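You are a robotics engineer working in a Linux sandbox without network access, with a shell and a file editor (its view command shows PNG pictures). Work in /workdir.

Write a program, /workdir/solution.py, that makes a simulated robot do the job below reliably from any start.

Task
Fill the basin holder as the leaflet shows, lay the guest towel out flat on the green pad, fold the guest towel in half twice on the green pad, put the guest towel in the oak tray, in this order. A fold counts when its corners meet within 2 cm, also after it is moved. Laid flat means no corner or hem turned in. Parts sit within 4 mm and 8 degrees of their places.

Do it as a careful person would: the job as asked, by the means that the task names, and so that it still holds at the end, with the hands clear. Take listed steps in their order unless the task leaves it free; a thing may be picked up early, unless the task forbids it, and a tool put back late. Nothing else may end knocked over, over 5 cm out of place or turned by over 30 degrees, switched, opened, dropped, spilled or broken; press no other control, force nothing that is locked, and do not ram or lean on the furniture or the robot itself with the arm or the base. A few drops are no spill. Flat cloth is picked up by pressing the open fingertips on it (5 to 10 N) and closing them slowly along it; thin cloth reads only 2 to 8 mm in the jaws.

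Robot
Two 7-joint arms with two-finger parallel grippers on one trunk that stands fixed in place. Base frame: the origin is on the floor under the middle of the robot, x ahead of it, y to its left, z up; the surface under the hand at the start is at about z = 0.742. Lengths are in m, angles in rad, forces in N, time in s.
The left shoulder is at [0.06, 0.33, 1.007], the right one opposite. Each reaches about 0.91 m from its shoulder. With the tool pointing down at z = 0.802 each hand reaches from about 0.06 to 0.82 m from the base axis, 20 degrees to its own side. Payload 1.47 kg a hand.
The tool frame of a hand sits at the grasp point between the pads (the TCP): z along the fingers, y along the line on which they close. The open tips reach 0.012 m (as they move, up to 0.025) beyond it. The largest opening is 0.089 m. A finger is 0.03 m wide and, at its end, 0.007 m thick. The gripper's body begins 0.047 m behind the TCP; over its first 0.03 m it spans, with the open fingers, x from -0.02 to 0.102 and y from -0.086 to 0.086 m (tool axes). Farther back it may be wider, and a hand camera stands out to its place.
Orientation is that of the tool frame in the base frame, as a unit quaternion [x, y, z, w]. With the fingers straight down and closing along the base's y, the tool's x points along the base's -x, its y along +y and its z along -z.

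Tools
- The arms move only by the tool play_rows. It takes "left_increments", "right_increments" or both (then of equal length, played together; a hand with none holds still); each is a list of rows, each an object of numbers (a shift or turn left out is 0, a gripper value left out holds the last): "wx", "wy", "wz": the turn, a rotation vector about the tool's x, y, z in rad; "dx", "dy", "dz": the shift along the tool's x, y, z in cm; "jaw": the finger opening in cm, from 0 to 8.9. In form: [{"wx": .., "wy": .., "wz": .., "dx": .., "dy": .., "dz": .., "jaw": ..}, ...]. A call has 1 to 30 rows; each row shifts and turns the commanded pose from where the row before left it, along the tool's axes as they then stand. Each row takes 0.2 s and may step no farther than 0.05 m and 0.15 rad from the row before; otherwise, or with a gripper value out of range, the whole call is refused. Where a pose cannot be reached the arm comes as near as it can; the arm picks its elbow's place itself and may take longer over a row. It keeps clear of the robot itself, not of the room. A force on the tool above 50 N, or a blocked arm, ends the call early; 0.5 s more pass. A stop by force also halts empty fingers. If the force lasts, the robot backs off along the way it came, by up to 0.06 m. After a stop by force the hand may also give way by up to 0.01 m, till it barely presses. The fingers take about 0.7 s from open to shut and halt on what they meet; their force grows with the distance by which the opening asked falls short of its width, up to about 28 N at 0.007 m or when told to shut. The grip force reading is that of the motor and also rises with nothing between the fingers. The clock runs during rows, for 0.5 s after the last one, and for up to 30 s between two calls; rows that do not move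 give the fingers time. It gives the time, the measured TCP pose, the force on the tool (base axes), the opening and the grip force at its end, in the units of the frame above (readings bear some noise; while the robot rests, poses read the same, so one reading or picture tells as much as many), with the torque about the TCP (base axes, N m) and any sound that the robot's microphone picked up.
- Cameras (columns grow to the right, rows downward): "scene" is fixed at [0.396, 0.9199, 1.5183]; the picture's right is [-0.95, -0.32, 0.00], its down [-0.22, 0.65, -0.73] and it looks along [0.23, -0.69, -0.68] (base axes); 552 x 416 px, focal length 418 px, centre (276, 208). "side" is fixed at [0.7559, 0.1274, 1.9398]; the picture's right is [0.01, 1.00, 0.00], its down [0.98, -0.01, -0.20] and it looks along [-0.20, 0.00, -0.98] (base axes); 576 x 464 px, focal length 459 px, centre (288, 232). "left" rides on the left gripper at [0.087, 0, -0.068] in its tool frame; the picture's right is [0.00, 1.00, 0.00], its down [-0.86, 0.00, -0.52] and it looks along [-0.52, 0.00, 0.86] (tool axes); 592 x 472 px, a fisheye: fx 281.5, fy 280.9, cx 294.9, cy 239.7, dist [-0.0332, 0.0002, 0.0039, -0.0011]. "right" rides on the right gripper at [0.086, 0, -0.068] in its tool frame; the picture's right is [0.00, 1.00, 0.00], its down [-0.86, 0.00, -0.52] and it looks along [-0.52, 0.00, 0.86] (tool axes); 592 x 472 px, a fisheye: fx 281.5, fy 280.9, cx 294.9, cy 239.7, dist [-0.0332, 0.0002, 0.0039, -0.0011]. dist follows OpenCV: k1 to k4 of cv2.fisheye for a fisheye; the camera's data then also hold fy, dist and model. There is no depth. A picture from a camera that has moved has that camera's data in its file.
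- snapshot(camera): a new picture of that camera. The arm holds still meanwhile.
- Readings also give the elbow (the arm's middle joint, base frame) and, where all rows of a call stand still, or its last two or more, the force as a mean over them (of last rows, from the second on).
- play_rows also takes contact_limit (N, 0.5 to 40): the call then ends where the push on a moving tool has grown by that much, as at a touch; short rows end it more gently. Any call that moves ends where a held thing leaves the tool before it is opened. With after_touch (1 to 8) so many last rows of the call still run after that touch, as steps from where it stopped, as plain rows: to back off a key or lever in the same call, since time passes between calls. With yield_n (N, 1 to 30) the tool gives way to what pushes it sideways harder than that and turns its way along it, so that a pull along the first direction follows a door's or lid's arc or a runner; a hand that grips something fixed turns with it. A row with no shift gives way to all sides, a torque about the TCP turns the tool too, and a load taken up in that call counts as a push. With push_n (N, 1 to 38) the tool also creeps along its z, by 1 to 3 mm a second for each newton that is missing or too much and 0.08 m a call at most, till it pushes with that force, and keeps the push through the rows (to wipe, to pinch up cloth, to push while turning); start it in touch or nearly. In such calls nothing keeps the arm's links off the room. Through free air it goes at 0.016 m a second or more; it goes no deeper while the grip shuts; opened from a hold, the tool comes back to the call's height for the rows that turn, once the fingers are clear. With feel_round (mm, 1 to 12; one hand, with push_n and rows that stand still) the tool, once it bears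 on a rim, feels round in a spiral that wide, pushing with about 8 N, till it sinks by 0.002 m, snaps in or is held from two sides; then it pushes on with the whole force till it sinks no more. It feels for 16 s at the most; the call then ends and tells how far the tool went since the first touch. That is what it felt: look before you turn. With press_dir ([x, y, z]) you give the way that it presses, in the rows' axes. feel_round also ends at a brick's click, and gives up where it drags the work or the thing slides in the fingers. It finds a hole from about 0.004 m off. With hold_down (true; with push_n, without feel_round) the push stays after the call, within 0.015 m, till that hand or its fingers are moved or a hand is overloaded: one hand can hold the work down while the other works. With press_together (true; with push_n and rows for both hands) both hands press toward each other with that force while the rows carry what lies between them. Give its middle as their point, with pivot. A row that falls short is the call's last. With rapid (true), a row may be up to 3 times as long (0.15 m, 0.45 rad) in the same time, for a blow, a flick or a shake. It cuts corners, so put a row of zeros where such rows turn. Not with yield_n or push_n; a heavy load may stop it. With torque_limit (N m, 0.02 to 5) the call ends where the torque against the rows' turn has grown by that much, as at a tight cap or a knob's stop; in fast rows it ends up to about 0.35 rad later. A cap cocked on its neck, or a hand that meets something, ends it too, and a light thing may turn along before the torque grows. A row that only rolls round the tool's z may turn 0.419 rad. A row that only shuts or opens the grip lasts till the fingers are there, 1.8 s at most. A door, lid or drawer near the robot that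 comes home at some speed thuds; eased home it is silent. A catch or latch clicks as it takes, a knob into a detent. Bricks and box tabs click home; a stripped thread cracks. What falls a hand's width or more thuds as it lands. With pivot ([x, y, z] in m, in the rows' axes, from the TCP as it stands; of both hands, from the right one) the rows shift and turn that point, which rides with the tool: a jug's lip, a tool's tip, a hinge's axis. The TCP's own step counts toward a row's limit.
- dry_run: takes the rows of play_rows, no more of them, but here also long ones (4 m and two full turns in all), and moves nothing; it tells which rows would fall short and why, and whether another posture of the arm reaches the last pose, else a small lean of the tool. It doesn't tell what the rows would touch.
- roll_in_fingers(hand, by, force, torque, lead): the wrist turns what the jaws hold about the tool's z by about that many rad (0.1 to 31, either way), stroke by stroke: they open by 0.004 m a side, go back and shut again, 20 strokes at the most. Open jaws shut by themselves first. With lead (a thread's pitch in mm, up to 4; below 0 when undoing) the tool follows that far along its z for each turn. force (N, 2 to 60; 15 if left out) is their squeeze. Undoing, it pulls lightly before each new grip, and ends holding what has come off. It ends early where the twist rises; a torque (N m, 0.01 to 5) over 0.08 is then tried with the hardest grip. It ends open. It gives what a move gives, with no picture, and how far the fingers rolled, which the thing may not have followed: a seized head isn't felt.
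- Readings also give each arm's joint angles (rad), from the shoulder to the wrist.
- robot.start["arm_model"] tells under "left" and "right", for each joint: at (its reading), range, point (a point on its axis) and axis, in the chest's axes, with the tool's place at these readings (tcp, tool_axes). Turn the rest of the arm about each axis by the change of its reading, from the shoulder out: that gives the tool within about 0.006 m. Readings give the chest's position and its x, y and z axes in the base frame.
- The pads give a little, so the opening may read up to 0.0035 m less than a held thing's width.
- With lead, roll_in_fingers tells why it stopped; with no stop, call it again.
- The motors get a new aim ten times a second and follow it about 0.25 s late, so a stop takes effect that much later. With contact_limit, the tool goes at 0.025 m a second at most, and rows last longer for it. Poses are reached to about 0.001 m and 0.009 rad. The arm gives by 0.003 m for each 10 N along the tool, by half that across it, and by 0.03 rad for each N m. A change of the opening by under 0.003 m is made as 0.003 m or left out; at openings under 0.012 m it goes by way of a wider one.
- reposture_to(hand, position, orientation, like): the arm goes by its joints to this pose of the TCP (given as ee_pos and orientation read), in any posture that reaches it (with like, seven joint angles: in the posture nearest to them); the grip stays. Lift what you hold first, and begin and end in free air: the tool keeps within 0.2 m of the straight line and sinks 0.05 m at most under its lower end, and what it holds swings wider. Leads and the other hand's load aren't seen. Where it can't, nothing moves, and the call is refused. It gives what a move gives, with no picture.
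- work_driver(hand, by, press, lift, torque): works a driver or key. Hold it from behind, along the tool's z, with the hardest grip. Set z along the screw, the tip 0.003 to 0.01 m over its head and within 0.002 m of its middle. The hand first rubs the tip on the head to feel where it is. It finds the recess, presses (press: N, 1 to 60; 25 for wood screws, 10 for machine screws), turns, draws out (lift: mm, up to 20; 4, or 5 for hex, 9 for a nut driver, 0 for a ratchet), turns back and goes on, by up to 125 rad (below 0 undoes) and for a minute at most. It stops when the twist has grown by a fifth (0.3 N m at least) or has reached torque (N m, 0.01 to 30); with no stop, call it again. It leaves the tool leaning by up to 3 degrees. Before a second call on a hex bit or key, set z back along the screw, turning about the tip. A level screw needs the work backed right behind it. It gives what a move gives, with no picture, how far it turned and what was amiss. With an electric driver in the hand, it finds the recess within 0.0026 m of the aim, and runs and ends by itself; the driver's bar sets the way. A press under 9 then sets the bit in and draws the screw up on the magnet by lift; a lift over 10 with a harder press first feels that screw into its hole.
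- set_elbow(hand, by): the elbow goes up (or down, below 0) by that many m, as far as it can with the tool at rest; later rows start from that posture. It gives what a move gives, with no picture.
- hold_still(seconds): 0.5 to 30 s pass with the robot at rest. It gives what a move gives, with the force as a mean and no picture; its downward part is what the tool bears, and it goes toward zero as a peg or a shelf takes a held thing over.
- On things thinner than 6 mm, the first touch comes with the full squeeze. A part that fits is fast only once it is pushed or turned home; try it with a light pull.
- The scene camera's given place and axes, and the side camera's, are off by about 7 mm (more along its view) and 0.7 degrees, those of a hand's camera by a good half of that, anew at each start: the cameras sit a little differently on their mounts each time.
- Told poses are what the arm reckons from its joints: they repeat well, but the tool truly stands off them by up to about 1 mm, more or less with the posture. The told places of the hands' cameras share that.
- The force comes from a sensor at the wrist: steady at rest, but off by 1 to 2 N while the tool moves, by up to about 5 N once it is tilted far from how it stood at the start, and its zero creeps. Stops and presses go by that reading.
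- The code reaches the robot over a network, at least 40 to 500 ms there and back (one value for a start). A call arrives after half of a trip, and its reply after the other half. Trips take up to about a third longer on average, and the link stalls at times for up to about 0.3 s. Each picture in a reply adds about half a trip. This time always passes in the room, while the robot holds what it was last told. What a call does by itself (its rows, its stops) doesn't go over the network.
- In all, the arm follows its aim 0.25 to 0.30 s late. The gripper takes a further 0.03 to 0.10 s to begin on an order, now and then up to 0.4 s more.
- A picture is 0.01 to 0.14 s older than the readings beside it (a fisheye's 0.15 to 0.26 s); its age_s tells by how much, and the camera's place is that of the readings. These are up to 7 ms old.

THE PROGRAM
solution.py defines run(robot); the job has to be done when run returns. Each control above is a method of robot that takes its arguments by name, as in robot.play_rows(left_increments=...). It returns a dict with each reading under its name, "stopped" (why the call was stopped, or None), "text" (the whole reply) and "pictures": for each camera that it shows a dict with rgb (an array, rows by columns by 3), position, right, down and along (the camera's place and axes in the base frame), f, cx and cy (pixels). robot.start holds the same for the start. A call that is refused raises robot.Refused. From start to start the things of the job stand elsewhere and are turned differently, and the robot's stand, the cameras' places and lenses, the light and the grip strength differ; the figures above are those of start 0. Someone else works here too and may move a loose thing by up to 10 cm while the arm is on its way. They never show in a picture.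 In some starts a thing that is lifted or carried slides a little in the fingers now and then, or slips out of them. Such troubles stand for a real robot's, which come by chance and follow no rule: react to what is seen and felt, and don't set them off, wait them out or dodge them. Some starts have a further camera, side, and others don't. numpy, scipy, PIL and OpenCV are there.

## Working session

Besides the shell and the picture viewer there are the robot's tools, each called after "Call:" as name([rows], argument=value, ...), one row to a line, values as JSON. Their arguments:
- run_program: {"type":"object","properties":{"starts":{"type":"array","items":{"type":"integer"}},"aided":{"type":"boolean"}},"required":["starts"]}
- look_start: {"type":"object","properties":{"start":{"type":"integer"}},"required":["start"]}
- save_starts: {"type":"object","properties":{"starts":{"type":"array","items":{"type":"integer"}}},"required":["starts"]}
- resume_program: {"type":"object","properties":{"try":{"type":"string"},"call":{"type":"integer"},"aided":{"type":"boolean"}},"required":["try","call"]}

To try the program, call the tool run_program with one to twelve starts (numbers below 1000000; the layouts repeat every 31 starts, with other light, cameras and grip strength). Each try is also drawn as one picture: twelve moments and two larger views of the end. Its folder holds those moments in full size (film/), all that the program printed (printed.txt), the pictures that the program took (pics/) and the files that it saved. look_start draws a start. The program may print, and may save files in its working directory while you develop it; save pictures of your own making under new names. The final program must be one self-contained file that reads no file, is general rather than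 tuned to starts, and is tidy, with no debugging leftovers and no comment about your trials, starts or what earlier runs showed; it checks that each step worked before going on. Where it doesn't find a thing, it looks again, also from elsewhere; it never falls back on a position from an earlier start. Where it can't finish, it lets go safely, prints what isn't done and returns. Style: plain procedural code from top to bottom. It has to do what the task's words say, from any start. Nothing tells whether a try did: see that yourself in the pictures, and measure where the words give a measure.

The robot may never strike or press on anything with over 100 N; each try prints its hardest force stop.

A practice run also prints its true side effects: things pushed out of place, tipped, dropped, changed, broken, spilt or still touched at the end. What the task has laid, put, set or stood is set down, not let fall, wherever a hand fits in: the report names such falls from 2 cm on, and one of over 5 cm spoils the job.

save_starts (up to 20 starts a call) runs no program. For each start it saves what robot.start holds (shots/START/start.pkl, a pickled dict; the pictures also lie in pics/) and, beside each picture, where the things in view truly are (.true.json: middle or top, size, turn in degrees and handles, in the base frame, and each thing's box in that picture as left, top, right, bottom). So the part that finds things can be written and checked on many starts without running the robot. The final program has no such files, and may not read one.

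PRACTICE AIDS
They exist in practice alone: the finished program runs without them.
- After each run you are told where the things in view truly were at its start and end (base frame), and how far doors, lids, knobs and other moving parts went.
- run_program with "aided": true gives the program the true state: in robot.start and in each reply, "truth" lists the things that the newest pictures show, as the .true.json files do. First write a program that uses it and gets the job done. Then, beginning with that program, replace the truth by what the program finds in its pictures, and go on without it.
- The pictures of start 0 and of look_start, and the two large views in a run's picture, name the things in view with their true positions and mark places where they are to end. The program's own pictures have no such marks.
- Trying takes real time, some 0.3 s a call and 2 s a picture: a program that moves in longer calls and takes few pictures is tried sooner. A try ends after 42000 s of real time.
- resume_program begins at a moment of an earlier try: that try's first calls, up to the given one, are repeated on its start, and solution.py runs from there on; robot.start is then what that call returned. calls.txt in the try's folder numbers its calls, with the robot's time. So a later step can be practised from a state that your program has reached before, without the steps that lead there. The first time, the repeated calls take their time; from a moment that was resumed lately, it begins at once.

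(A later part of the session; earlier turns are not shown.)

View /workdir/runs/027_start330/film.png

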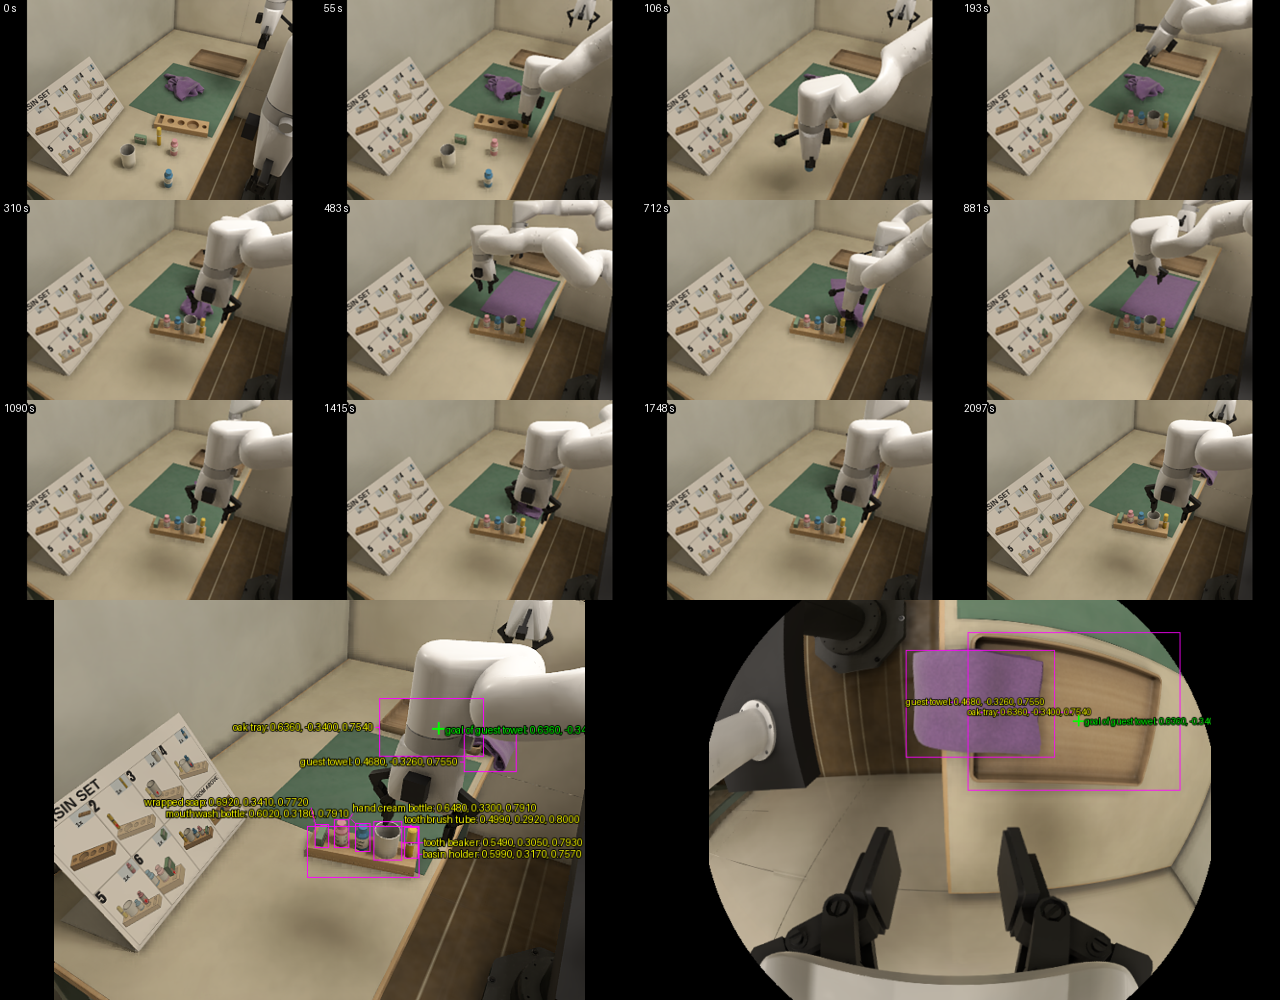

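```bash
cd /workdir; cat dev/p4_towel.py
```

```text
# ---------------------------------------------------------------- seeing the towel

def towel_colour(view):
    strength = view["red"] + view["blue"]
    core = ndimage.binary_opening(view["free"] & (strength > 0.72) & (view["blue"] > 0.3), iterations=2)
    return ndimage.binary_propagation(core, mask=view["free"] & (strength > 0.5) & (view["blue"] > 0.2))


def towel_cells(views, z):
    """The cells of the table's map at the height z that are towel in a view and bare in none."""
    cloth, bare = np.zeros(CELLS.shape[:2], bool), np.zeros(CELLS.shape[:2], bool)
    for view in views:
        pixels, mask = project(view, on_z(CELLS, z)), towel_colour(view)
        cloth |= sample(mask, pixels) > 0.5
        bare |= sample(view["free"] & ~mask & (view["light"] > 4.0), pixels) > 0.5
    return ndimage.binary_fill_holes(largest(ndimage.binary_opening(cloth & ~bare, iterations=1)))


def lookout(hand, middle):
    """The pose from which this hand's camera sees the table round middle."""
    return at(middle + [0, SIDE[hand] * 0.21], 0.98), tool(-SIDE[hand] * np.pi / 2, 0.42)


def survey(hands=HANDS, middle=None, layers=1):
    """Raise the hands given, look at the towel with them, and give its cells."""
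    middle = known["spot"] if middle is None else middle
    rise(hands)
    go({hand: [lookout(hand, middle)] for hand in hands}, jaw=WIDE, rest=2)
    cells = towel_cells([look(hand) for hand in hands], PAD_Z + (layers - 0.3) * LAYER)
    dbg_map(cells)  #DBG
    return cells


def outline_of(cells):
    """The outline of these cells, anticlockwise, as points one cell apart."""
    if cells.sum() * CELL ** 2 < 0.005:
        raise Trouble("the towel is not in view")
    line = max(cv2.findContours(cells.astype(np.uint8), cv2.RETR_EXTERNAL, cv2.CHAIN_APPROX_NONE)[0], key=len)[:, 0]
    line = ndimage.gaussian_filter1d(CELLS[line[:, 1], line[:, 0]], 1.2, axis=0, mode="wrap")
    if cv2.contourArea(line.astype(np.float32), oriented=True) < 0:
        line = line[::-1]
    run = np.r_[0, np.cumsum(np.linalg.norm(np.diff(line, axis=0), axis=1))]
    return np.stack([np.interp(np.arange(0, run[-1], CELL), run, line[:, k]) for k in (0, 1)], -1)


def tips_of(cells):
    """The outline's corners: each one's place, its angle, and the ways and straight lengths of its two edges."""
    line = outline_of(cells)
    forth, back = np.roll(line, -10, 0) - line, np.roll(line, 10, 0) - line
    angles = (bearing(back.T) - bearing(forth.T)) % (2 * np.pi)
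    tips = []
    for index in np.flatnonzero((angles < 2.35) & (angles == ndimage.minimum_filter1d(angles, 17, mode="wrap"))):
        tip, feet = {"place": line[index]}, []
        for name, sense in (("forth", 1), ("back", -1)):
            edge = line[(index + sense * np.arange(3, 100)) % len(line)]
            tip[name] = unit(edge[12:20].mean(0) - edge[:6].mean(0))
            off = np.abs((edge - edge[:20].mean(0)) @ across(tip[name])) > 0.004 + 0.25 * CELL * np.arange(len(edge))
            tip[name + "_length"] = CELL * (3 + np.argmax(np.r_[off, True]))
            feet.append(edge[:6].mean(0) @ across(tip[name]) - sense * CELL / 2)
        meeting = np.linalg.lstsq([across(tip["forth"]), across(tip["back"])], feet, rcond=None)[0]
        if np.linalg.norm(meeting - tip["place"]) < 0.01:
            tip["place"] = meeting
        tip["angle"] = (bearing(tip["back"]) - bearing(tip["forth"])) % (2 * np.pi)
        tip["inward"] = heading(bearing(tip["forth"]) + tip["angle"] / 2)
        tips.append(tip)
    return tips


def squareness(tip):
    """From 0 to 1: how much a tip looks like a corner of the cloth."""
    return np.exp(-((tip["angle"] - np.pi / 2) / 0.5) ** 2) * min(1, min(tip["forth_length"], tip["back_length"]) / 0.05)


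def rectangle_of(cells):
    """The middle of the cells' bounding rectangle, the way of its long side (leftward) and its two lengths."""
    middle, size, degrees = cv2.minAreaRect(outline_of(cells).astype(np.float32))
    way = heading(np.radians(degrees + (90 if size[0] < size[1] else 0)))
    return np.array(middle), way * np.sign(way[1]), max(size) + CELL, min(size) + CELL


def corners_of(cells, along):
    """The outline's four corners, by hand and by sense: 1 for the far ones, -1 for the near ones."""
    line = np.r_[outline_of(cells), np.reshape([tip["place"] for tip in tips_of(cells)], (-1, 2))]
    return {(hand, sense): line[np.argmax(line @ (SIDE[hand] * along - sense * across(along)))]
            for hand in HANDS for sense in (1, -1)}


def breadths(cells, way):
    """How broad the cells are across this way, strip by strip, leaving out both ends."""
    run = CELLS[cells] @ way
    inner = np.arange(run.min() + 0.04, run.max() - 0.04, 0.01)
    return np.array([np.maximum(0, 1 - np.abs(run - middle) / 0.012).sum() for middle in inner]) * CELL ** 2 / 0.012


def lies_flat(cells):
    """Whether the towel has its full length and width everywhere, which no turned corner or hem leaves it."""
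    _, along, long, short = rectangle_of(cells)
    if long < TOWEL_LONG - 0.02 or short < TOWEL_SHORT - 0.02:
        return False
    corners = corners_of(cells, along)
    lengths = [np.linalg.norm(corners["left", sense] - corners["right", sense]) for sense in (1, -1)]
    widths = [np.linalg.norm(corners[hand, 1] - corners[hand, -1]) for hand in HANDS]
    dbg("flat?", np.array(lengths), np.array(widths), np.array([breadths(cells, across(along)).min(), breadths(cells, along).min()]), np.array([long, short]))  #DBG
    return (min(*lengths, *breadths(cells, across(along))) > TOWEL_LONG - 0.009
            and min(*widths, *breadths(cells, along)) > TOWEL_SHORT - 0.006)


def share_of(cells):
    """How much of the towel's full area these cells cover."""
    return cells.sum() * CELL ** 2 / (TOWEL_LONG * TOWEL_SHORT)


def on_pad(cells):
    return share_of(cells) > 0.07 and (pad_local(CELLS[cells])[:, 1] > -PAD_HALF[1]).mean() > 0.7


def is_packet(cells):
    _, _, long, short = rectangle_of(cells)
    return long < PACKET + 0.05 and cells.sum() * CELL ** 2 > 0.83 * long * short


# ---------------------------------------------------------------- handling cloth

PINCH, HEM_PINCH = 0.06, 0.045  # the openings from which cloth is pinched at a tip, and at a hem
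INSET = 0.021  # how far from a corner its hem is pinched
SPRING = 0.043  # how far beyond the fingers a pinched hem comes down
PINCHED = 0.0031  # what the jaws read for each layer between them
TIPS = 0.024  # how far the shut fingertips stand beyond the TCP


def holds_cloth(hand):
    return 0.0012 < opening(hand) < 0.04


def off_the_rim(places, width):
    """Whether a pinch from this opening at these places cannot catch the tray's rim."""
    return gap_to(TRAY, known["frames"][TRAY], on_z(places[..., :2], PAD_Z)) > width / 2 + 0.015


def standing(hand, place, axes, width):
    """The pose with the fingertips at this place, or None. Beyond the upright reach it leans, along the pads' faces."""
    sense = np.sign(axes[:2, 0] @ heading(outward(hand, place)))
    for lean in sense * np.arange(0, 0.58, 0.05):
        leant = axes @ spin([0, lean, 0])
        point = place - tip_reach(width) * leant[:, 2] + 0.014 * leant[:, 0] * np.clip(lean / 0.1, -1, 1)
        if in_reach(hand, point, leant):
            lowest = at(point, point[2] - place[2] + PAD_Z + 0.003), leant
            clear = clearance(placed(lowest, hand_points(width))) > 0.002 and off_the_rim(place, width)
            return (point, leant) if clear else None
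    return None


def pinch(poses, width, sweeps):
    """Press the open fingertips down from these poses and shut them slowly, each hand shifting by its sweep meanwhile.

    Tells whether they all hold cloth."""
    go({hand: [(at(point, max(point[2] + 0.02, min(aimed(hand)[2], 0.88))), axes)] for hand, (point, axes) in poses.items()},
       jaw=width, rest=1)
    go({hand: [point + 0.012 * UP, point] for hand, (point, _) in poses.items()}, speed=0.15)
    rows, widths = {}, np.arange(width, 0.001, -0.0036)[1:]
    for hand, (_, axes) in poses.items():
        dx, dy, _ = (100 * axes.T @ at(sweeps[hand], 0) / len(widths)).tolist()
        rows[hand] = [dict(dx=dx + 0.06 * (-1) ** k, dy=dy, jaw=100 * float(now) * (now > 0.012)) for k, now in enumerate(widths)]
    play({hand: [{"dz": 0.0}] * 3 + part + [{"dz": 0.0}] * 2 for hand, part in rows.items()}, push_n=7.0)
    known["aim"].update({hand: pose(hand) for hand in poses})
    dbg_state("shut", list(poses))  #DBG
    move({hand: [aimed(hand, 0.02 * UP)] for hand in poses}, speed=0.1)
    if not all(holds_cloth(hand) for hand in poses): dbg("MISSED", list(poses))  #DBG
    return all(holds_cloth(hand) for hand in poses)


def top_pose(hand, cells, point, yaw, layers):
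    """The pose nearest to a point that has both fingertips on the cloth, or None."""
    places = CELLS[cells & (np.linalg.norm(CELLS - point, axis=-1) < 0.09) & off_the_rim(CELLS, PINCH)]
    if not len(places):
        return None
    feet = np.array([a * heading(yaw) + b * across(heading(yaw))
                     for a in (-0.013, 0, 0.013) for b in (-PINCH / 2 - 0.006, 0, PINCH / 2 + 0.006)])
    misses = (~cells[cell_of(places[:, None] + feet)]).sum(1)
    place = places[np.argmin(0.02 * misses + np.linalg.norm(places - point, axis=1))]
    return standing(hand, at(place, PAD_Z + 0.014 + layers * LAYER), tool(yaw), PINCH)


def hem_pose(hand, point, inward, yaw, width=HEM_PINCH, layers=1):
    """The pose with one fingertip on the pad just outside a hem and the other on the cloth, or None."""
    thickness = layers * (LAYER - 0.0005)
    tilt = np.arcsin(thickness / width)
    place = at(point + inward * (width / 2 * np.cos(tilt) - 0.003), PAD_Z + thickness / 2 + 0.008)
    return standing(hand, place, tool(yaw, tilt, bearing(inward)), width)


def pinch_hems(grips, width=HEM_PINCH, layers=1):
    """Pinch the hem at each hand's (point, way inward, yaw): the outer finger sweeps it against the inner one.

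    Gives how much farther along the hem each hand holds it than asked, as a leaning hand does."""
    poses = {hand: hem_pose(hand, *grip, width, layers) for hand, grip in grips.items()}
    if None in poses.values():
        raise Trouble("a hem of the towel is out of reach")
    if not pinch(poses, width, {hand: grip[1] * width / 2 for hand, grip in grips.items()}):
        raise Trouble("a pinch caught no cloth")
    return {hand: (placed(poses[hand], TIPS * UP)[:2] - point) @ heading(yaw) for hand, (point, _, yaw) in grips.items()}


def pinch_tip(hand, cells, tips):
    """Pinch the first of these tips that the hand can get at, in one way after the other. Gives how far in the hold is."""
    for tip in tips:
        place, inward = tip["place"], tip["inward"]
        yaw = easy_yaw(hand, place, bearing(across(inward)))
        ways = [(hem_pose(hand, place, inward, yaw, PINCH, 1.3), inward * PINCH / 2),
                (top_pose(hand, cells, place, outward(hand, place), 2), np.zeros(2)),
                (hem_pose(hand, place, inward, yaw, PINCH, 2.6), inward * PINCH / 2)]
        for way, sweep in ways:
            dbg("tip", place, round(tip["angle"], 2), way and way[0], sweep)  #DBG
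            if way and pinch({hand: way}, PINCH, {hand: sweep}):
                return 0.01 + np.linalg.norm(way[0][:2] + 0.7 * sweep - place)
    raise Trouble("no tip of the towel could be pinched")


def corner_grip(hand, corner, edge, sense):
    """The grip on the hem that runs from this corner along edge; sense is 1 for a far hem and -1 for a near one."""
    return corner + INSET * edge, -SIDE[hand] * sense * across(edge), bearing(edge)


def carry(ways, **options):
    """A move with the towel in these hands."""
    go(ways, **options)
    if not all(holds_cloth(hand) for hand in ways):
        raise Trouble("the towel slipped out of the fingers")


def both_ends(middle, span):
    return {hand: middle + SIDE[hand] * known["along"] * span / 2 for hand in HANDS}


def draw_taut(most):
    """Draw the hands apart till the cloth between them pulls, up to the span given. Gives the span."""
    along = at(known["along"], 0)
    more = most - (aimed("left") - aimed("right")) @ along
    move({hand: [aimed(hand, SIDE[hand] * along * more / 2)] for hand in HANDS}, speed=0.025, contact_limit=2.5)
    dbg_state("taut")  #DBG
    if not all(holds_cloth(hand) for hand in HANDS):
        raise Trouble("the towel slipped out of the fingers")
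    return (aimed("left") - aimed("right")) @ along


def hang_and_lay(middle, full, yaws, way, z):
    """Hang the towel taut between the hands, which hold it about full apart, and lay it down behind them.

    They move along way and end on both sides of middle, at the height z. Gives how far apart they are."""
    hang = TOWEL_SHORT - SPRING + 0.006
    starts = both_ends(middle - way * (hang + 0.07), full - 0.035)
    carry({hand: [aimed(hand, 0.03 * UP), leaning(hand, at(starts[hand], PAD_Z + TIPS + hang + 0.03), yaws[hand])]
           for hand in HANDS}, speed=0.2, rest=2)
    span = draw_taut(full + 0.015)
    carry({hand: [leaning(hand, at(end - 0.03 * way, z + 0.03), yaws[hand]), leaning(hand, at(end, z), yaws[hand])]
           for hand, end in both_ends(middle, span - 0.003).items()}, speed=0.14)
    dbg_state("laid %.3f of %.3f" % (span, full))  #DBG
    return span


def sweep_off(hands, way):
    """Let go of pinched hems, and brush them out along way."""
    set_jaws(hands, 0.022)
    go({hand: [aimed(hand, at(0.02 * way, 0))] for hand in hands}, jaw=0.06, speed=0.05)
    move({hand: [aimed(hand, at(0.045 * way, 0)), aimed(hand, at(0.055 * way, 0.04))] for hand in hands}, speed=0.08)


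def let_go():
    """Put down on the pad whatever cloth the hands hold, open them and lift them."""
    known["aim"] = {hand: pose(hand) for hand in HANDS}
    high = [hand for hand in HANDS if "spot" in known and holds_cloth(hand) and aimed(hand)[2] > 0.83]
    if high:
        ends = both_ends(known["spot"] - 0.08 * known["far"], 0.28)
        ways = {hand: [leaning(hand, at(ends[hand], 0.815), bearing(known["aim"][hand][1][:, 0]))] for hand in high}
        for hand in set(HANDS) - set(high):
            set_jaws([hand], 0.05)
            rise([hand])
            ways[hand] = [parked(hand)]
        move(ways, speed=0.15)
    set_jaws(HANDS, 0.05)
    rise(HANDS)


def parked(hand):
    """A pose that is out of the other hand's way."""
    return at(pad_point(0, 0) * [0, 1] + [0.45, SIDE[hand] * 0.42], 1.02), tool(-SIDE[hand] * np.pi / 2)


# ---------------------------------------------------------------- laying the towel flat

def inward_yaws():
    return {hand: bearing(-SIDE[hand] * known["along"]) for hand in HANDS}


def lay_long_edge(insets, yaws, sense):
    """Lay the towel on its spot by the long edge in the hands, which goes to the far side if sense is 1."""
    way = sense * known["far"]
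    middle = known["spot"] + way * (TOWEL_SHORT / 2 - SPRING + 0.009) + known["along"] * (insets["right"] - insets["left"]) / 2
< truncated lines 299-358 >
... if not tips:
        raise Trouble("the towel shows no side corner")
    tip = max(tips, key=lambda tip: tip["place"] @ far + 0.05 * squareness(tip))
    dbg("side", tip["place"], round(tip["angle"], 2))  #DBG
    grip = corner_grip(swapper, tip["place"], tip["back" if swapper == "left" else "forth"], 1)
    if hem_pose(swapper, *grip):
        insets[swapper], yaws[swapper] = INSET + pinch_hems({swapper: grip})[swapper], inward_yaws()[swapper]
    else:
        insets[swapper] = pinch_tip(swapper, cells, [tip])
    lay_long_edge(insets, yaws, -1)


def long_edge(cells):
    """The grips on the best long edge that has two clean corners, and 1 if it is the far one, else -1; or None."""
    best, best_score = None, 0.3 if share_of(cells) > 0.72 else 0.55
    tips = tips_of(cells)
    for first in tips:
        for second in tips:
            length, way = np.linalg.norm(second["place"] - first["place"]), unit(second["place"] - first["place"])
            outside = ((CELLS[cells] - first["place"]) @ across(way) < -0.06).mean()
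            if not 0.33 < length < TOWEL_LONG + 0.02 or abs(way @ known["along"]) < 0.7 or outside > 0.02:
                continue
            sense = int(np.sign(way @ known["along"]))
            score = np.sqrt(squareness(first) * squareness(second)) * (length / TOWEL_LONG) ** 4
            score *= max(0, min(first["forth"] @ way, -second["back"] @ way)) * (1 if sense > 0 else 0.6)
            hands = HANDS[::-sense]
            grips = {hands[0]: corner_grip(hands[0], first["place"], first["forth"], sense),
                     hands[1]: corner_grip(hands[1], second["place"], second["back"], sense)}
            if score > best_score and all(hem_pose(hand, *grip) for hand, grip in grips.items()):
                best, best_score = (grips, sense), score
    dbg("long edge", round(best_score, 2), best and (best[1], [g[0] for g in best[0].values()]))  #DBG
    return best


def tray_cells():
    """Look down into the tray with the right hand, and give the cells of the towel there."""
    rise(["right"])
    go({"right": [leaning("right", at(known["frames"][TRAY][0] - [0.08, 0, 0], 0.98), 0.0, 0.3)]}, jaw=WIDE, rest=2)
    views = [look("right")]
    track(TRAY, views)
    cells = towel_cells(views, TRAY_FLOOR + 3.7 * LAYER)
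    dbg_map(cells)  #DBG
    return cells


def find_towel():
    """The towel's cells, sought on the pad and in the tray, and then from other places; or None."""
    for shift in ((0, 0), (-0.08, 0.12), (0.05, -0.12)):
        cells = survey(middle=known["spot"] + shift)
        cells = cells if on_pad(cells) else tray_cells()
        if share_of(cells) > 0.07:
            return cells
    return None


def far_grips(cells):
    """The grips on the flat towel's two far corners."""
    corners = corners_of(cells, known["along"])
    return {hand: corner_grip(hand, corners[hand, 1], unit(corners[OTHER[hand], 1] - corners[hand, 1]), 1) for hand in HANDS}


def well_placed(cells):
    """Whether the flat towel lies on the pad, with room for the fingers that are to fold it."""
    x, y = pad_local(CELLS[cells]).T
    dbg("placed?", np.array([x.min(), x.max(), y.min(), y.max(), holder_side()]))  #DBG
    return (np.abs(x).max() < PAD_HALF[0] + 0.005 and 0.011 - PAD_HALF[1] < y.min() and y.max() < min(PAD_HALF[1], holder_side() - 0.002)
            and all(hem_pose(hand, *grip) for hand, grip in far_grips(cells).items()))


def lay_flat():
    """Bring the towel from any state to lying flat on the pad. Gives its cells."""
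    swappers, to_beat = itertools.cycle(HANDS), 0.0
    while known["reply"]["time"] < PATIENCE:
        try:
            cells = find_towel()
            if cells is None:
                break
            share, last, to_beat = share_of(cells), to_beat, 0.0
            if not on_pad(cells) or is_packet(cells):
                pluck(cells)
            elif lies_flat(cells) and well_placed(cells):
                return cells
            elif share > last and long_edge(cells):
                grips, sense = long_edge(cells)
                to_beat = min(share + 0.08, 0.9)
                lay_long_edge({hand: INSET + more for hand, more in pinch_hems(grips).items()}, inward_yaws(), -sense)
            else:
                dbg("shake", round(share, 2))  #DBG
                shake_out(cells, swappers)
        except Trouble as trouble:
            print("Trying again, as", trouble)
            dbg("TROUBLE", trouble)  #DBG
            let_go()
    raise Trouble("the towel was not found" if known["reply"]["time"] < PATIENCE else "the time for the towel has run out")


# ---------------------------------------------------------------- folding

# The second fold and the way to the tray push the inner layers out at the corners, and draw the top layer back.
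# So the first fold leaves the upper layer a little short at the right end, and the second one goes a little far.
SHORTFALL = {"left": -0.002, "right": 0.0095}
OVERHANG = {"left": 0.003, "right": 0.005}
OVERREACH = 0.005


def fold_over(holds, way, yaws, layers, apexes):
    """Bring pinched hems over these apexes to these holds, and let them down there."""
    z = PAD_Z + TIPS + 2 * layers * LAYER
    carry({hand: [leaning(hand, apexes[hand], yaws[hand]), leaning(hand, at(hold - 0.025 * way, z + 0.025), yaws[hand]),
                  leaning(hand, at(hold, z + 0.01), yaws[hand])] for hand, hold in holds.items()}, speed=0.12)
    dbg_state("over", list(holds))  #DBG
    sweep_off(list(holds), way)


def check_size(cells, length, width, slack):
    """Make sure that the folded towel is no bigger than it should be, nor much smaller."""
    _, _, long, short = rectangle_of(cells)
    if not (-0.02 < long - length < slack and -0.012 < short - width < 0.011):
        raise Trouble("the folded towel measures %.3f by %.3f m" % (long, short))


def fold_lengthwise(cells):
    """Fold the flat towel's far edge onto its near edge. Gives the strip's cells."""
    corners, more = corners_of(cells, known["along"]), pinch_hems(far_grips(cells))
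    along = unit(corners["left", -1] - corners["right", -1])
    holds = {hand: corners[hand, -1] - SIDE[hand] * (INSET + more[hand] + SHORTFALL[hand]) * along
             + (OVERHANG[hand] - SPRING) * across(along) for hand in HANDS}
    apexes = {hand: at((aimed(hand)[:2] + hold) / 2, PAD_Z + TIPS + 0.005 + np.linalg.norm(aimed(hand)[:2] - hold) / 2)
              for hand, hold in holds.items()}
    fold_over(holds, across(along), {hand: bearing(-SIDE[hand] * along) for hand in HANDS}, 1, apexes)
    cells = survey(layers=2)
    dbg_fold("fold1", cells)  #DBG
    check_size(cells, TOWEL_LONG, STRIP, 0.02)
    return cells


def end_of(cells, hand, along):
    """At this hand's end of a folded towel: the corner where the hems meet, and the way from there along the end."""
    line = outline_of(cells)
    run, side = SIDE[hand] * line @ along, -line @ across(along)
    near = run > run.max() - 0.07
    low, high = side[near].min(), side[near].max()
    end = line[near & (side > low + 0.015) & (side < high - 0.025)]
    hem = line[near & (run < run.max() - 0.025) & (side < (low + high) / 2)]
    if len(end) < 10 or len(hem) < 5:
        raise Trouble("the towel's end is not seen")
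    slope, offset = np.polyfit(-end @ across(along), end @ along, 1)
    low = np.median(-hem @ across(along))
    return (offset + slope * low) * along - low * across(along), unit(slope * along - across(along))


def edge_end(contrast, row):
    """Follow a level edge from this row of the first column. Gives the row and the column where it ends."""
    seen = []
    for column in range(contrast.shape[1]):
        if column % 2:
            row = np.clip(row + np.argmax(contrast[row - 1:row + 2, column]) - 1, 1, len(contrast) - 2)
        seen.append(contrast[row, column])
        if column > 10 and max(seen[-3:]) < 0.45 * np.median(seen[-30:]):
            break
    return row, column - 2


def stagger(view, corner, along, floor):
    """How far the folded towel's top and bottom layers end short of the longest one, from a view of its hems."""
    step = 0.0005
    heights, places = np.mgrid[0.05:-0.015:-step, -0.085:0.03:step]
    pixels = project(view, on_z(corner + places[..., None] * along, floor + heights))
    light, blue = (ndimage.gaussian_filter(sample(view[name], pixels), (1, 2)) for name in ("light", "blue"))
    bare, full = np.median(blue[:, -10:]), np.median(blue[:50, :50])
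    cloth = np.clip((blue - bare) / max(full - bare, 0.1), 0, 1)
    mask, ends = largest(cloth > 0.5), []
    for image, which in ((light, 0), (cloth, -1)):  # the top layer's side is darker than its top
        contrast = np.pad((image[:-6] - image[6:]) * mask[:-6], ((3, 3), (0, 0)))
        first = contrast[:, :12].mean(1)
        edges = np.flatnonzero((first > 0.33) & (first == ndimage.maximum_filter1d(first, 7)))
        if not len(edges):
            raise Trouble("the folded towel's hems are not seen")
        ends.append((edges[which], *edge_end(contrast, edges[which])))
    first_rows, last_rows, columns = np.transpose(ends)
    known["thick"] = np.diff(first_rows)[0] * step, np.diff(last_rows)[0] * step  #DBG
    if np.diff(first_rows)[0] * step < 2 * LAYER:
        raise Trouble("the folded towel does not show all its layers")
    if np.diff(last_rows)[0] * step > 5.4 * LAYER:
        raise Trouble("a turned corner props the folded towel open")
    return (np.flatnonzero(mask[max(0, first_rows[0] - 6):].sum(0) > 2).max() - columns) * step + [0, 0.002]


def check_corners(cells, along, floor, most):
    """Look at the twice folded towel's four corners from the side, and make sure that they meet within most."""
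    corner, _ = end_of(cells, "left", along)
    axes = tool(bearing(across(along)), 0.6, bearing(-across(along)))
    point = at(corner + 0.05 * (across(along) - along), floor + 0.093)
    rise(["right"])
    go({"left": [parked("left")], "right": [(point + 0.09 * UP, axes)]}, jaw=WIDE)
    go({"right": [point]}, speed=0.12, rest=3)
    view = look("right")
    dbg("corner_view", [corner.tolist(), along.tolist(), floor, _D["n"]])  #DBG
    go({"right": [point + 0.09 * UP]})
    apart = stagger(view, corner, along, floor).max()
    dbg("== stagger", 1000 * stagger(view, corner, along, floor))  #DBG
    if apart > most:
        raise Trouble("the folded towel's corners are %.3f m apart" % apart)


def fold_across(cells):
    """Fold the strip's right end onto its left end, after drawing that end clear of the holder. Gives the new cells."""
    along, from_corner = rectangle_of(cells)[1], 0.06
    corner, edge = end_of(cells, "right", along)
    pinch_hems({"right": (corner + from_corner * edge, across(edge), bearing(edge))}, 0.05, 2)
    height = TOWEL_LONG / 2 - 0.02
    top = aimed("right")[:2] - along * max(0, known["spot"][1] - 0.04)
    carry({"right": [(at(top, PAD_Z + TIPS + height), tool(bearing(-across(along))))]}, speed=0.1)
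    cells = survey(["left"], top + 0.25 * along, 2)
    corner, edge = end_of(cells, "left", along)
    dbg("tail", corner, edge, top)  #DBG
    along = unit(corner + from_corner * edge - top)
    hold = corner + from_corner * edge + (OVERREACH - SPRING) * along
    go({"left": [parked("left")]})
    fold_over({"right": hold}, along, {"right": bearing(edge)}, 2, {"right": at(hold - 0.18 * along, PAD_Z + TIPS + height - 0.01)})
    cells = survey(layers=4)
    dbg_fold("fold2", cells)  #DBG
    check_size(cells, PACKET, STRIP, 0.018)
    return cells


# ---------------------------------------------------------------- the tray

def find_tray():
    """Look for the tray to the right of the pad, from more and more places."""
    views = []
    for x, y, yaw in ((-0.04, -0.42, 1.57), (-0.1, -0.36, 0.0), (0.0, -0.5, 0.8), (-0.12, -0.28, -0.8)):
        rise(["right"])
        go({"right": [leaning("right", at(pad_point(x, y), 1.0), yaw, 0.2)]}, rest=2)
        views.append(look("right"))
        frame = locate(TRAY, views, cells_near(pad_point(0, -0.42), 0.36)) if len(views) > 1 else None
        if frame:
            return note(TRAY, frame)
    raise Trouble("the tray was not found")


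def take_up(cells, width, from_corner):
    """Pinch all four layers of the folded towel at its open end, and hang it from the right hand."""
    for _ in range(4):
        along = rectangle_of(cells)[1]
        corner, edge = end_of(cells, "left", along)
        point, axes = corner + from_corner * edge + 0.004 * along, tool(bearing(edge))
        go({"left": [parked("left")], "right": [(at(point - 0.035 * along, 0.92), axes)]})
        pinch_hems({"right": (point, -across(edge), bearing(edge))}, width, 4)
        if opening("right") > 3.5 * PINCHED:
            start = known["aim"]["right"]
            carry({"right": [(start[0] + at(-0.08 * along, 0.1), axes)]}, speed=0.15, rest=2)
            dbg_state("lifted", ["right"])  #DBG
            if opening("right") > 3.3 * PINCHED:
                return carry({"right": [start[0] + at(-0.1 * along, 0.2)]}, speed=0.15)
            go({"right": [start]}, speed=0.1)
        dbg("== SOME LAYERS", opening("right"))  #DBG
        set_jaws(["right"], 0.05)
        cells = survey(layers=4)
        dbg_fold("again", cells)  #DBG
        check_size(cells, PACKET, STRIP, 0.018)
    raise Trouble("the fingers hold only some of the towel's layers")


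def put_in_tray(cells):
    """Take the folded towel by its open end, hang it over the tray and lay it in there. Gives its cells and its way."""
    width, from_corner = 0.078, 0.055
    take_up(cells, width, from_corner)
    for _ in range(3):
        middle, axes = known["frames"][TRAY]
        way = axes[:2, 0] * np.sign(axes[0, 0])
        hold = middle[:2] + way * (PACKET / 2 - width + 0.012) + across(way) * (STRIP / 2 - from_corner - 0.013)
        yaw = bearing(-across(way))
        carry({"right": [leaning("right", at(hold - 0.18 * way, TRAY_FLOOR + TIPS + 0.19), yaw)]}, speed=0.15, rest=3)
        if (track(TRAY, [look("right")]) or 0.0) < 0.015:
            break
    z = TRAY_FLOOR + TIPS + 4 * LAYER
    carry({"right": [leaning("right", at(hold - 0.03 * way, z + 0.035), yaw), leaning("right", at(hold, z + 0.008), yaw)]}, speed=0.12)
    dbg_state("laid", ["right"])  #DBG
    set_jaws(["right"], 0.03)
    go({"right": [aimed("right", at(0.026 * way, 0))]}, jaw=0.085, speed=0.05)
    go({"right": [aimed("right", 0.06 * UP)]}, speed=0.1)

    cells = tray_cells()
    dbg_fold("tray", cells)  #DBG
    check_size(cells, PACKET, STRIP, 0.018)
    if gap_to(TRAY, known["frames"][TRAY], on_z(CELLS[cells], TRAY_FLOOR)).min() < -0.001:
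        raise Trouble("the towel lies on the tray's rim")
    along = rectangle_of(cells)[1]
    return cells, along * np.sign(along @ way)


def choose_spot():
    """Where on the pad the towel is to lie: well within reach."""
    known["along"], known["far"] = pad_axes()[:, 1], pad_axes()[:, 0]
    known["spot"] = pad_point(np.clip(0.567 - known["pad"][0], -0.07, 0.03), -0.005)
```

```bash
cd /workdir; sed -n 295,362p dev/p4_towel.py; echo ..........; cat dev/p5_main.py
```

```text
def lay_long_edge(insets, yaws, sense):
    """Lay the towel on its spot by the long edge in the hands, which goes to the far side if sense is 1."""
    way = sense * known["far"]
    middle = known["spot"] + way * (TOWEL_SHORT / 2 - SPRING + 0.009) + known["along"] * (insets["right"] - insets["left"]) / 2
    hang_and_lay(middle, TOWEL_LONG - insets["left"] - insets["right"], yaws, way, PAD_Z + TIPS + LAYER + 0.01)
    sweep_off(HANDS, way)


def drape(length):
    """Let the towel hang from the right hand, no longer than length, and lay it on the pad with its tail to the right."""
    top, yaw = PAD_Z + TIPS + length, bearing(known["far"])
    start, end = (known["spot"] + side * known["along"] for side in (-0.16, 0.1))
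    stops = at(aimed("right"), top), at(start, top), at(end, max(top - 0.26, 0.82)), at(end, 0.81)
    go({"left": [parked("left")]})
    carry({"right": [leaning("right", stop, yaw) for stop in stops]}, speed=0.2)
    set_jaws(["right"], 0.05)


def pluck(cells):
    """Pinch the top layer of a folded or stray towel, at its loose corner if that can be, and drape it over the pad."""
    middle, along, _, _ = rectangle_of(cells)
    along = along * np.sign(along @ (known["along"] + known["far"]))
    corner = corners_of(cells, along)["left", -1]
    go({"left": [parked("left")]})
    for place in (corner - 0.025 * (along + across(along)), (corner + middle) / 2, middle, middle - 0.05 * along):
        way = top_pose("right", cells, place, outward("right", place), 6)
        dbg("pluck", place, way and way[0])  #DBG
        if way and pinch({"right": way}, PINCH, {"right": np.zeros(2)}):
            return drape(TOWEL_LONG + 0.05)
    raise Trouble("the towel's top layer could not be pinched")


def shake_out(cells, swappers):
    """Open a heap: hang it by a tip, then by its diagonal, then by a long edge, for which one hand takes a new hold."""
    spot, along, far = known["spot"], known["along"], known["far"]
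    diagonal, middle = np.hypot(TOWEL_LONG, TOWEL_SHORT), CELLS[cells].mean(0)
    go({"left": [parked("left")]})
    insets = {"right": pinch_tip("right", cells, sorted(tips_of(cells), key=lambda tip: (
        0.25 * (tip["place"] - middle) @ along + 0.03 * tip["angle"] - np.linalg.norm(tip["place"] - middle) - 0.04 * squareness(tip))))}

    # Hung by any point, the towel's lowest point is a corner; it is drawn out as the tail of a strip.
    yaws = {hand: bearing(far) for hand in HANDS}
    line, top = spot - 0.02 * far, PAD_Z + diagonal - insets["right"] + 0.025
    carry({"right": [aimed("right", 0.06 * UP), leaning("right", at(line + 0.08 * along, top - 0.1), yaws["right"]),
                     leaning("right", at(line + 0.1 * along, top), yaws["right"])]}, speed=0.2, rest=2)
    carry({"right": [leaning("right", at(line - 0.37 * along, 0.92), yaws["right"])]}, speed=0.17)
    cells = survey(["left"], line - 0.07 * along)
    tail = ((CELLS[cells] - line) @ along).max(initial=-0.17)
    dbg("tail at", round(tail, 3))  #DBG
    if tail < 0.02:  # so short a strip is not held by a corner, but its tail is one
        return drape(tail + 0.49)
    tips = sorted(tips_of(cells), key=lambda tip: -tip["place"] @ along - 0.03 * squareness(tip))
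    insets["left"] = pinch_tip("left", cells, tips[:1])

    # Laid down by its diagonal, the towel shows its other two corners. Only the upper one gives an untwisted edge.
    full, swapper = diagonal - insets["right"] - insets["left"] - 0.006, next(swappers)
    middle = spot - 0.11 * far + (0.19 - full / 2) * along
    hang_and_lay(middle, full, yaws, -far, 0.815)
    end, other = aimed(swapper)[:2], aimed(OTHER[swapper])[:2]
    set_jaws([swapper], 0.03)
    cells = survey([swapper], middle + 0.12 * far + 0.05 * SIDE[swapper] * along)
    tips = [tip for tip in tips_of(cells) if SIDE[swapper] * (tip["place"] - other) @ along > 0.24
            and SIDE[swapper] * (end - tip["place"]) @ along > 0 and (tip["place"] - end) @ far > 0.1]
    if not tips:
        raise Trouble("the towel shows no side corner")
    tip = max(tips, key=lambda tip: tip["place"] @ far + 0.05 * squareness(tip))
    dbg("side", tip["place"], round(tip["angle"], 2))  #DBG
    grip = corner_grip(swapper, tip["place"], tip["back" if swapper == "left" else "forth"], 1)
..........

# ---------------------------------------------------------------- the job

STEPS = ["fill the basin holder", "lay the towel flat", "fold the towel twice", "put the towel in the tray"]


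def fold_and_store(done):
    """Lay the towel flat, fold it twice and put it in the tray. A step that fails its check sends it back to the first."""
    for most in itertools.chain((0.018, 0.018, 0.019, 0.019), itertools.repeat(0.02)):
        cells = lay_flat()
        dbg_fold("flat", cells)  #DBG
        done.append(STEPS[1])
        try:
            cells = fold_across(fold_lengthwise(cells))
            check_corners(cells, rectangle_of(cells)[1], PAD_Z, most + 0.001)
            if FORCE(1): raise Trouble("forced")  #DBG
            done.append(STEPS[2])
            check_corners(*put_in_tray(cells), TRAY_FLOOR, most)
            if FORCE(2): raise Trouble("forced")  #DBG
            done.append(STEPS[3])
            return
        except Trouble as trouble:
            print("The towel is not right yet, as", trouble)
            dbg("TROUBLE", trouble)  #DBG
            del done[1:]
            let_go()


def run(robot):
    done = []
    wake(robot)
    if "truth" in robot.start: _D['truth'].update({t['name']: t for t in robot.start['truth']})  #DBG
    try:
        views = find_pad()
        go({"right": [parked("right")]})
        views += side_views()
        calibrate(views)
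        fill_holder([view for view in views if view["hand"] == "left"])
        settle_holder(shift_off_pad, 0.005)
        done.append(STEPS[0])
        go({"left": [parked("left")]})
        find_tray()
        choose_spot()
        dbg("spot", pad_local(known["spot"]), holder_side())  #DBG
        fold_and_store(done)
    except Trouble as trouble:
        print("Stopping, as", trouble)
        dbg("FAILED", trouble)  #DBG
    try:
        free_the_hand()
        let_go()
        if done:
            go({"right": [parked("right")]})
            settle_holder(shift_home, 0.035)
            go({"left": [parked("left")]})
    except Trouble as trouble:
        print("Not tidied up, as", trouble)
        dbg("FAILED", trouble)  #DBG
    if known["seated"] != PARTS:
        done = done[1:]
    print("All done." if done == STEPS else "Not done: " + ", ".join(step for step in STEPS if step not in done))
```

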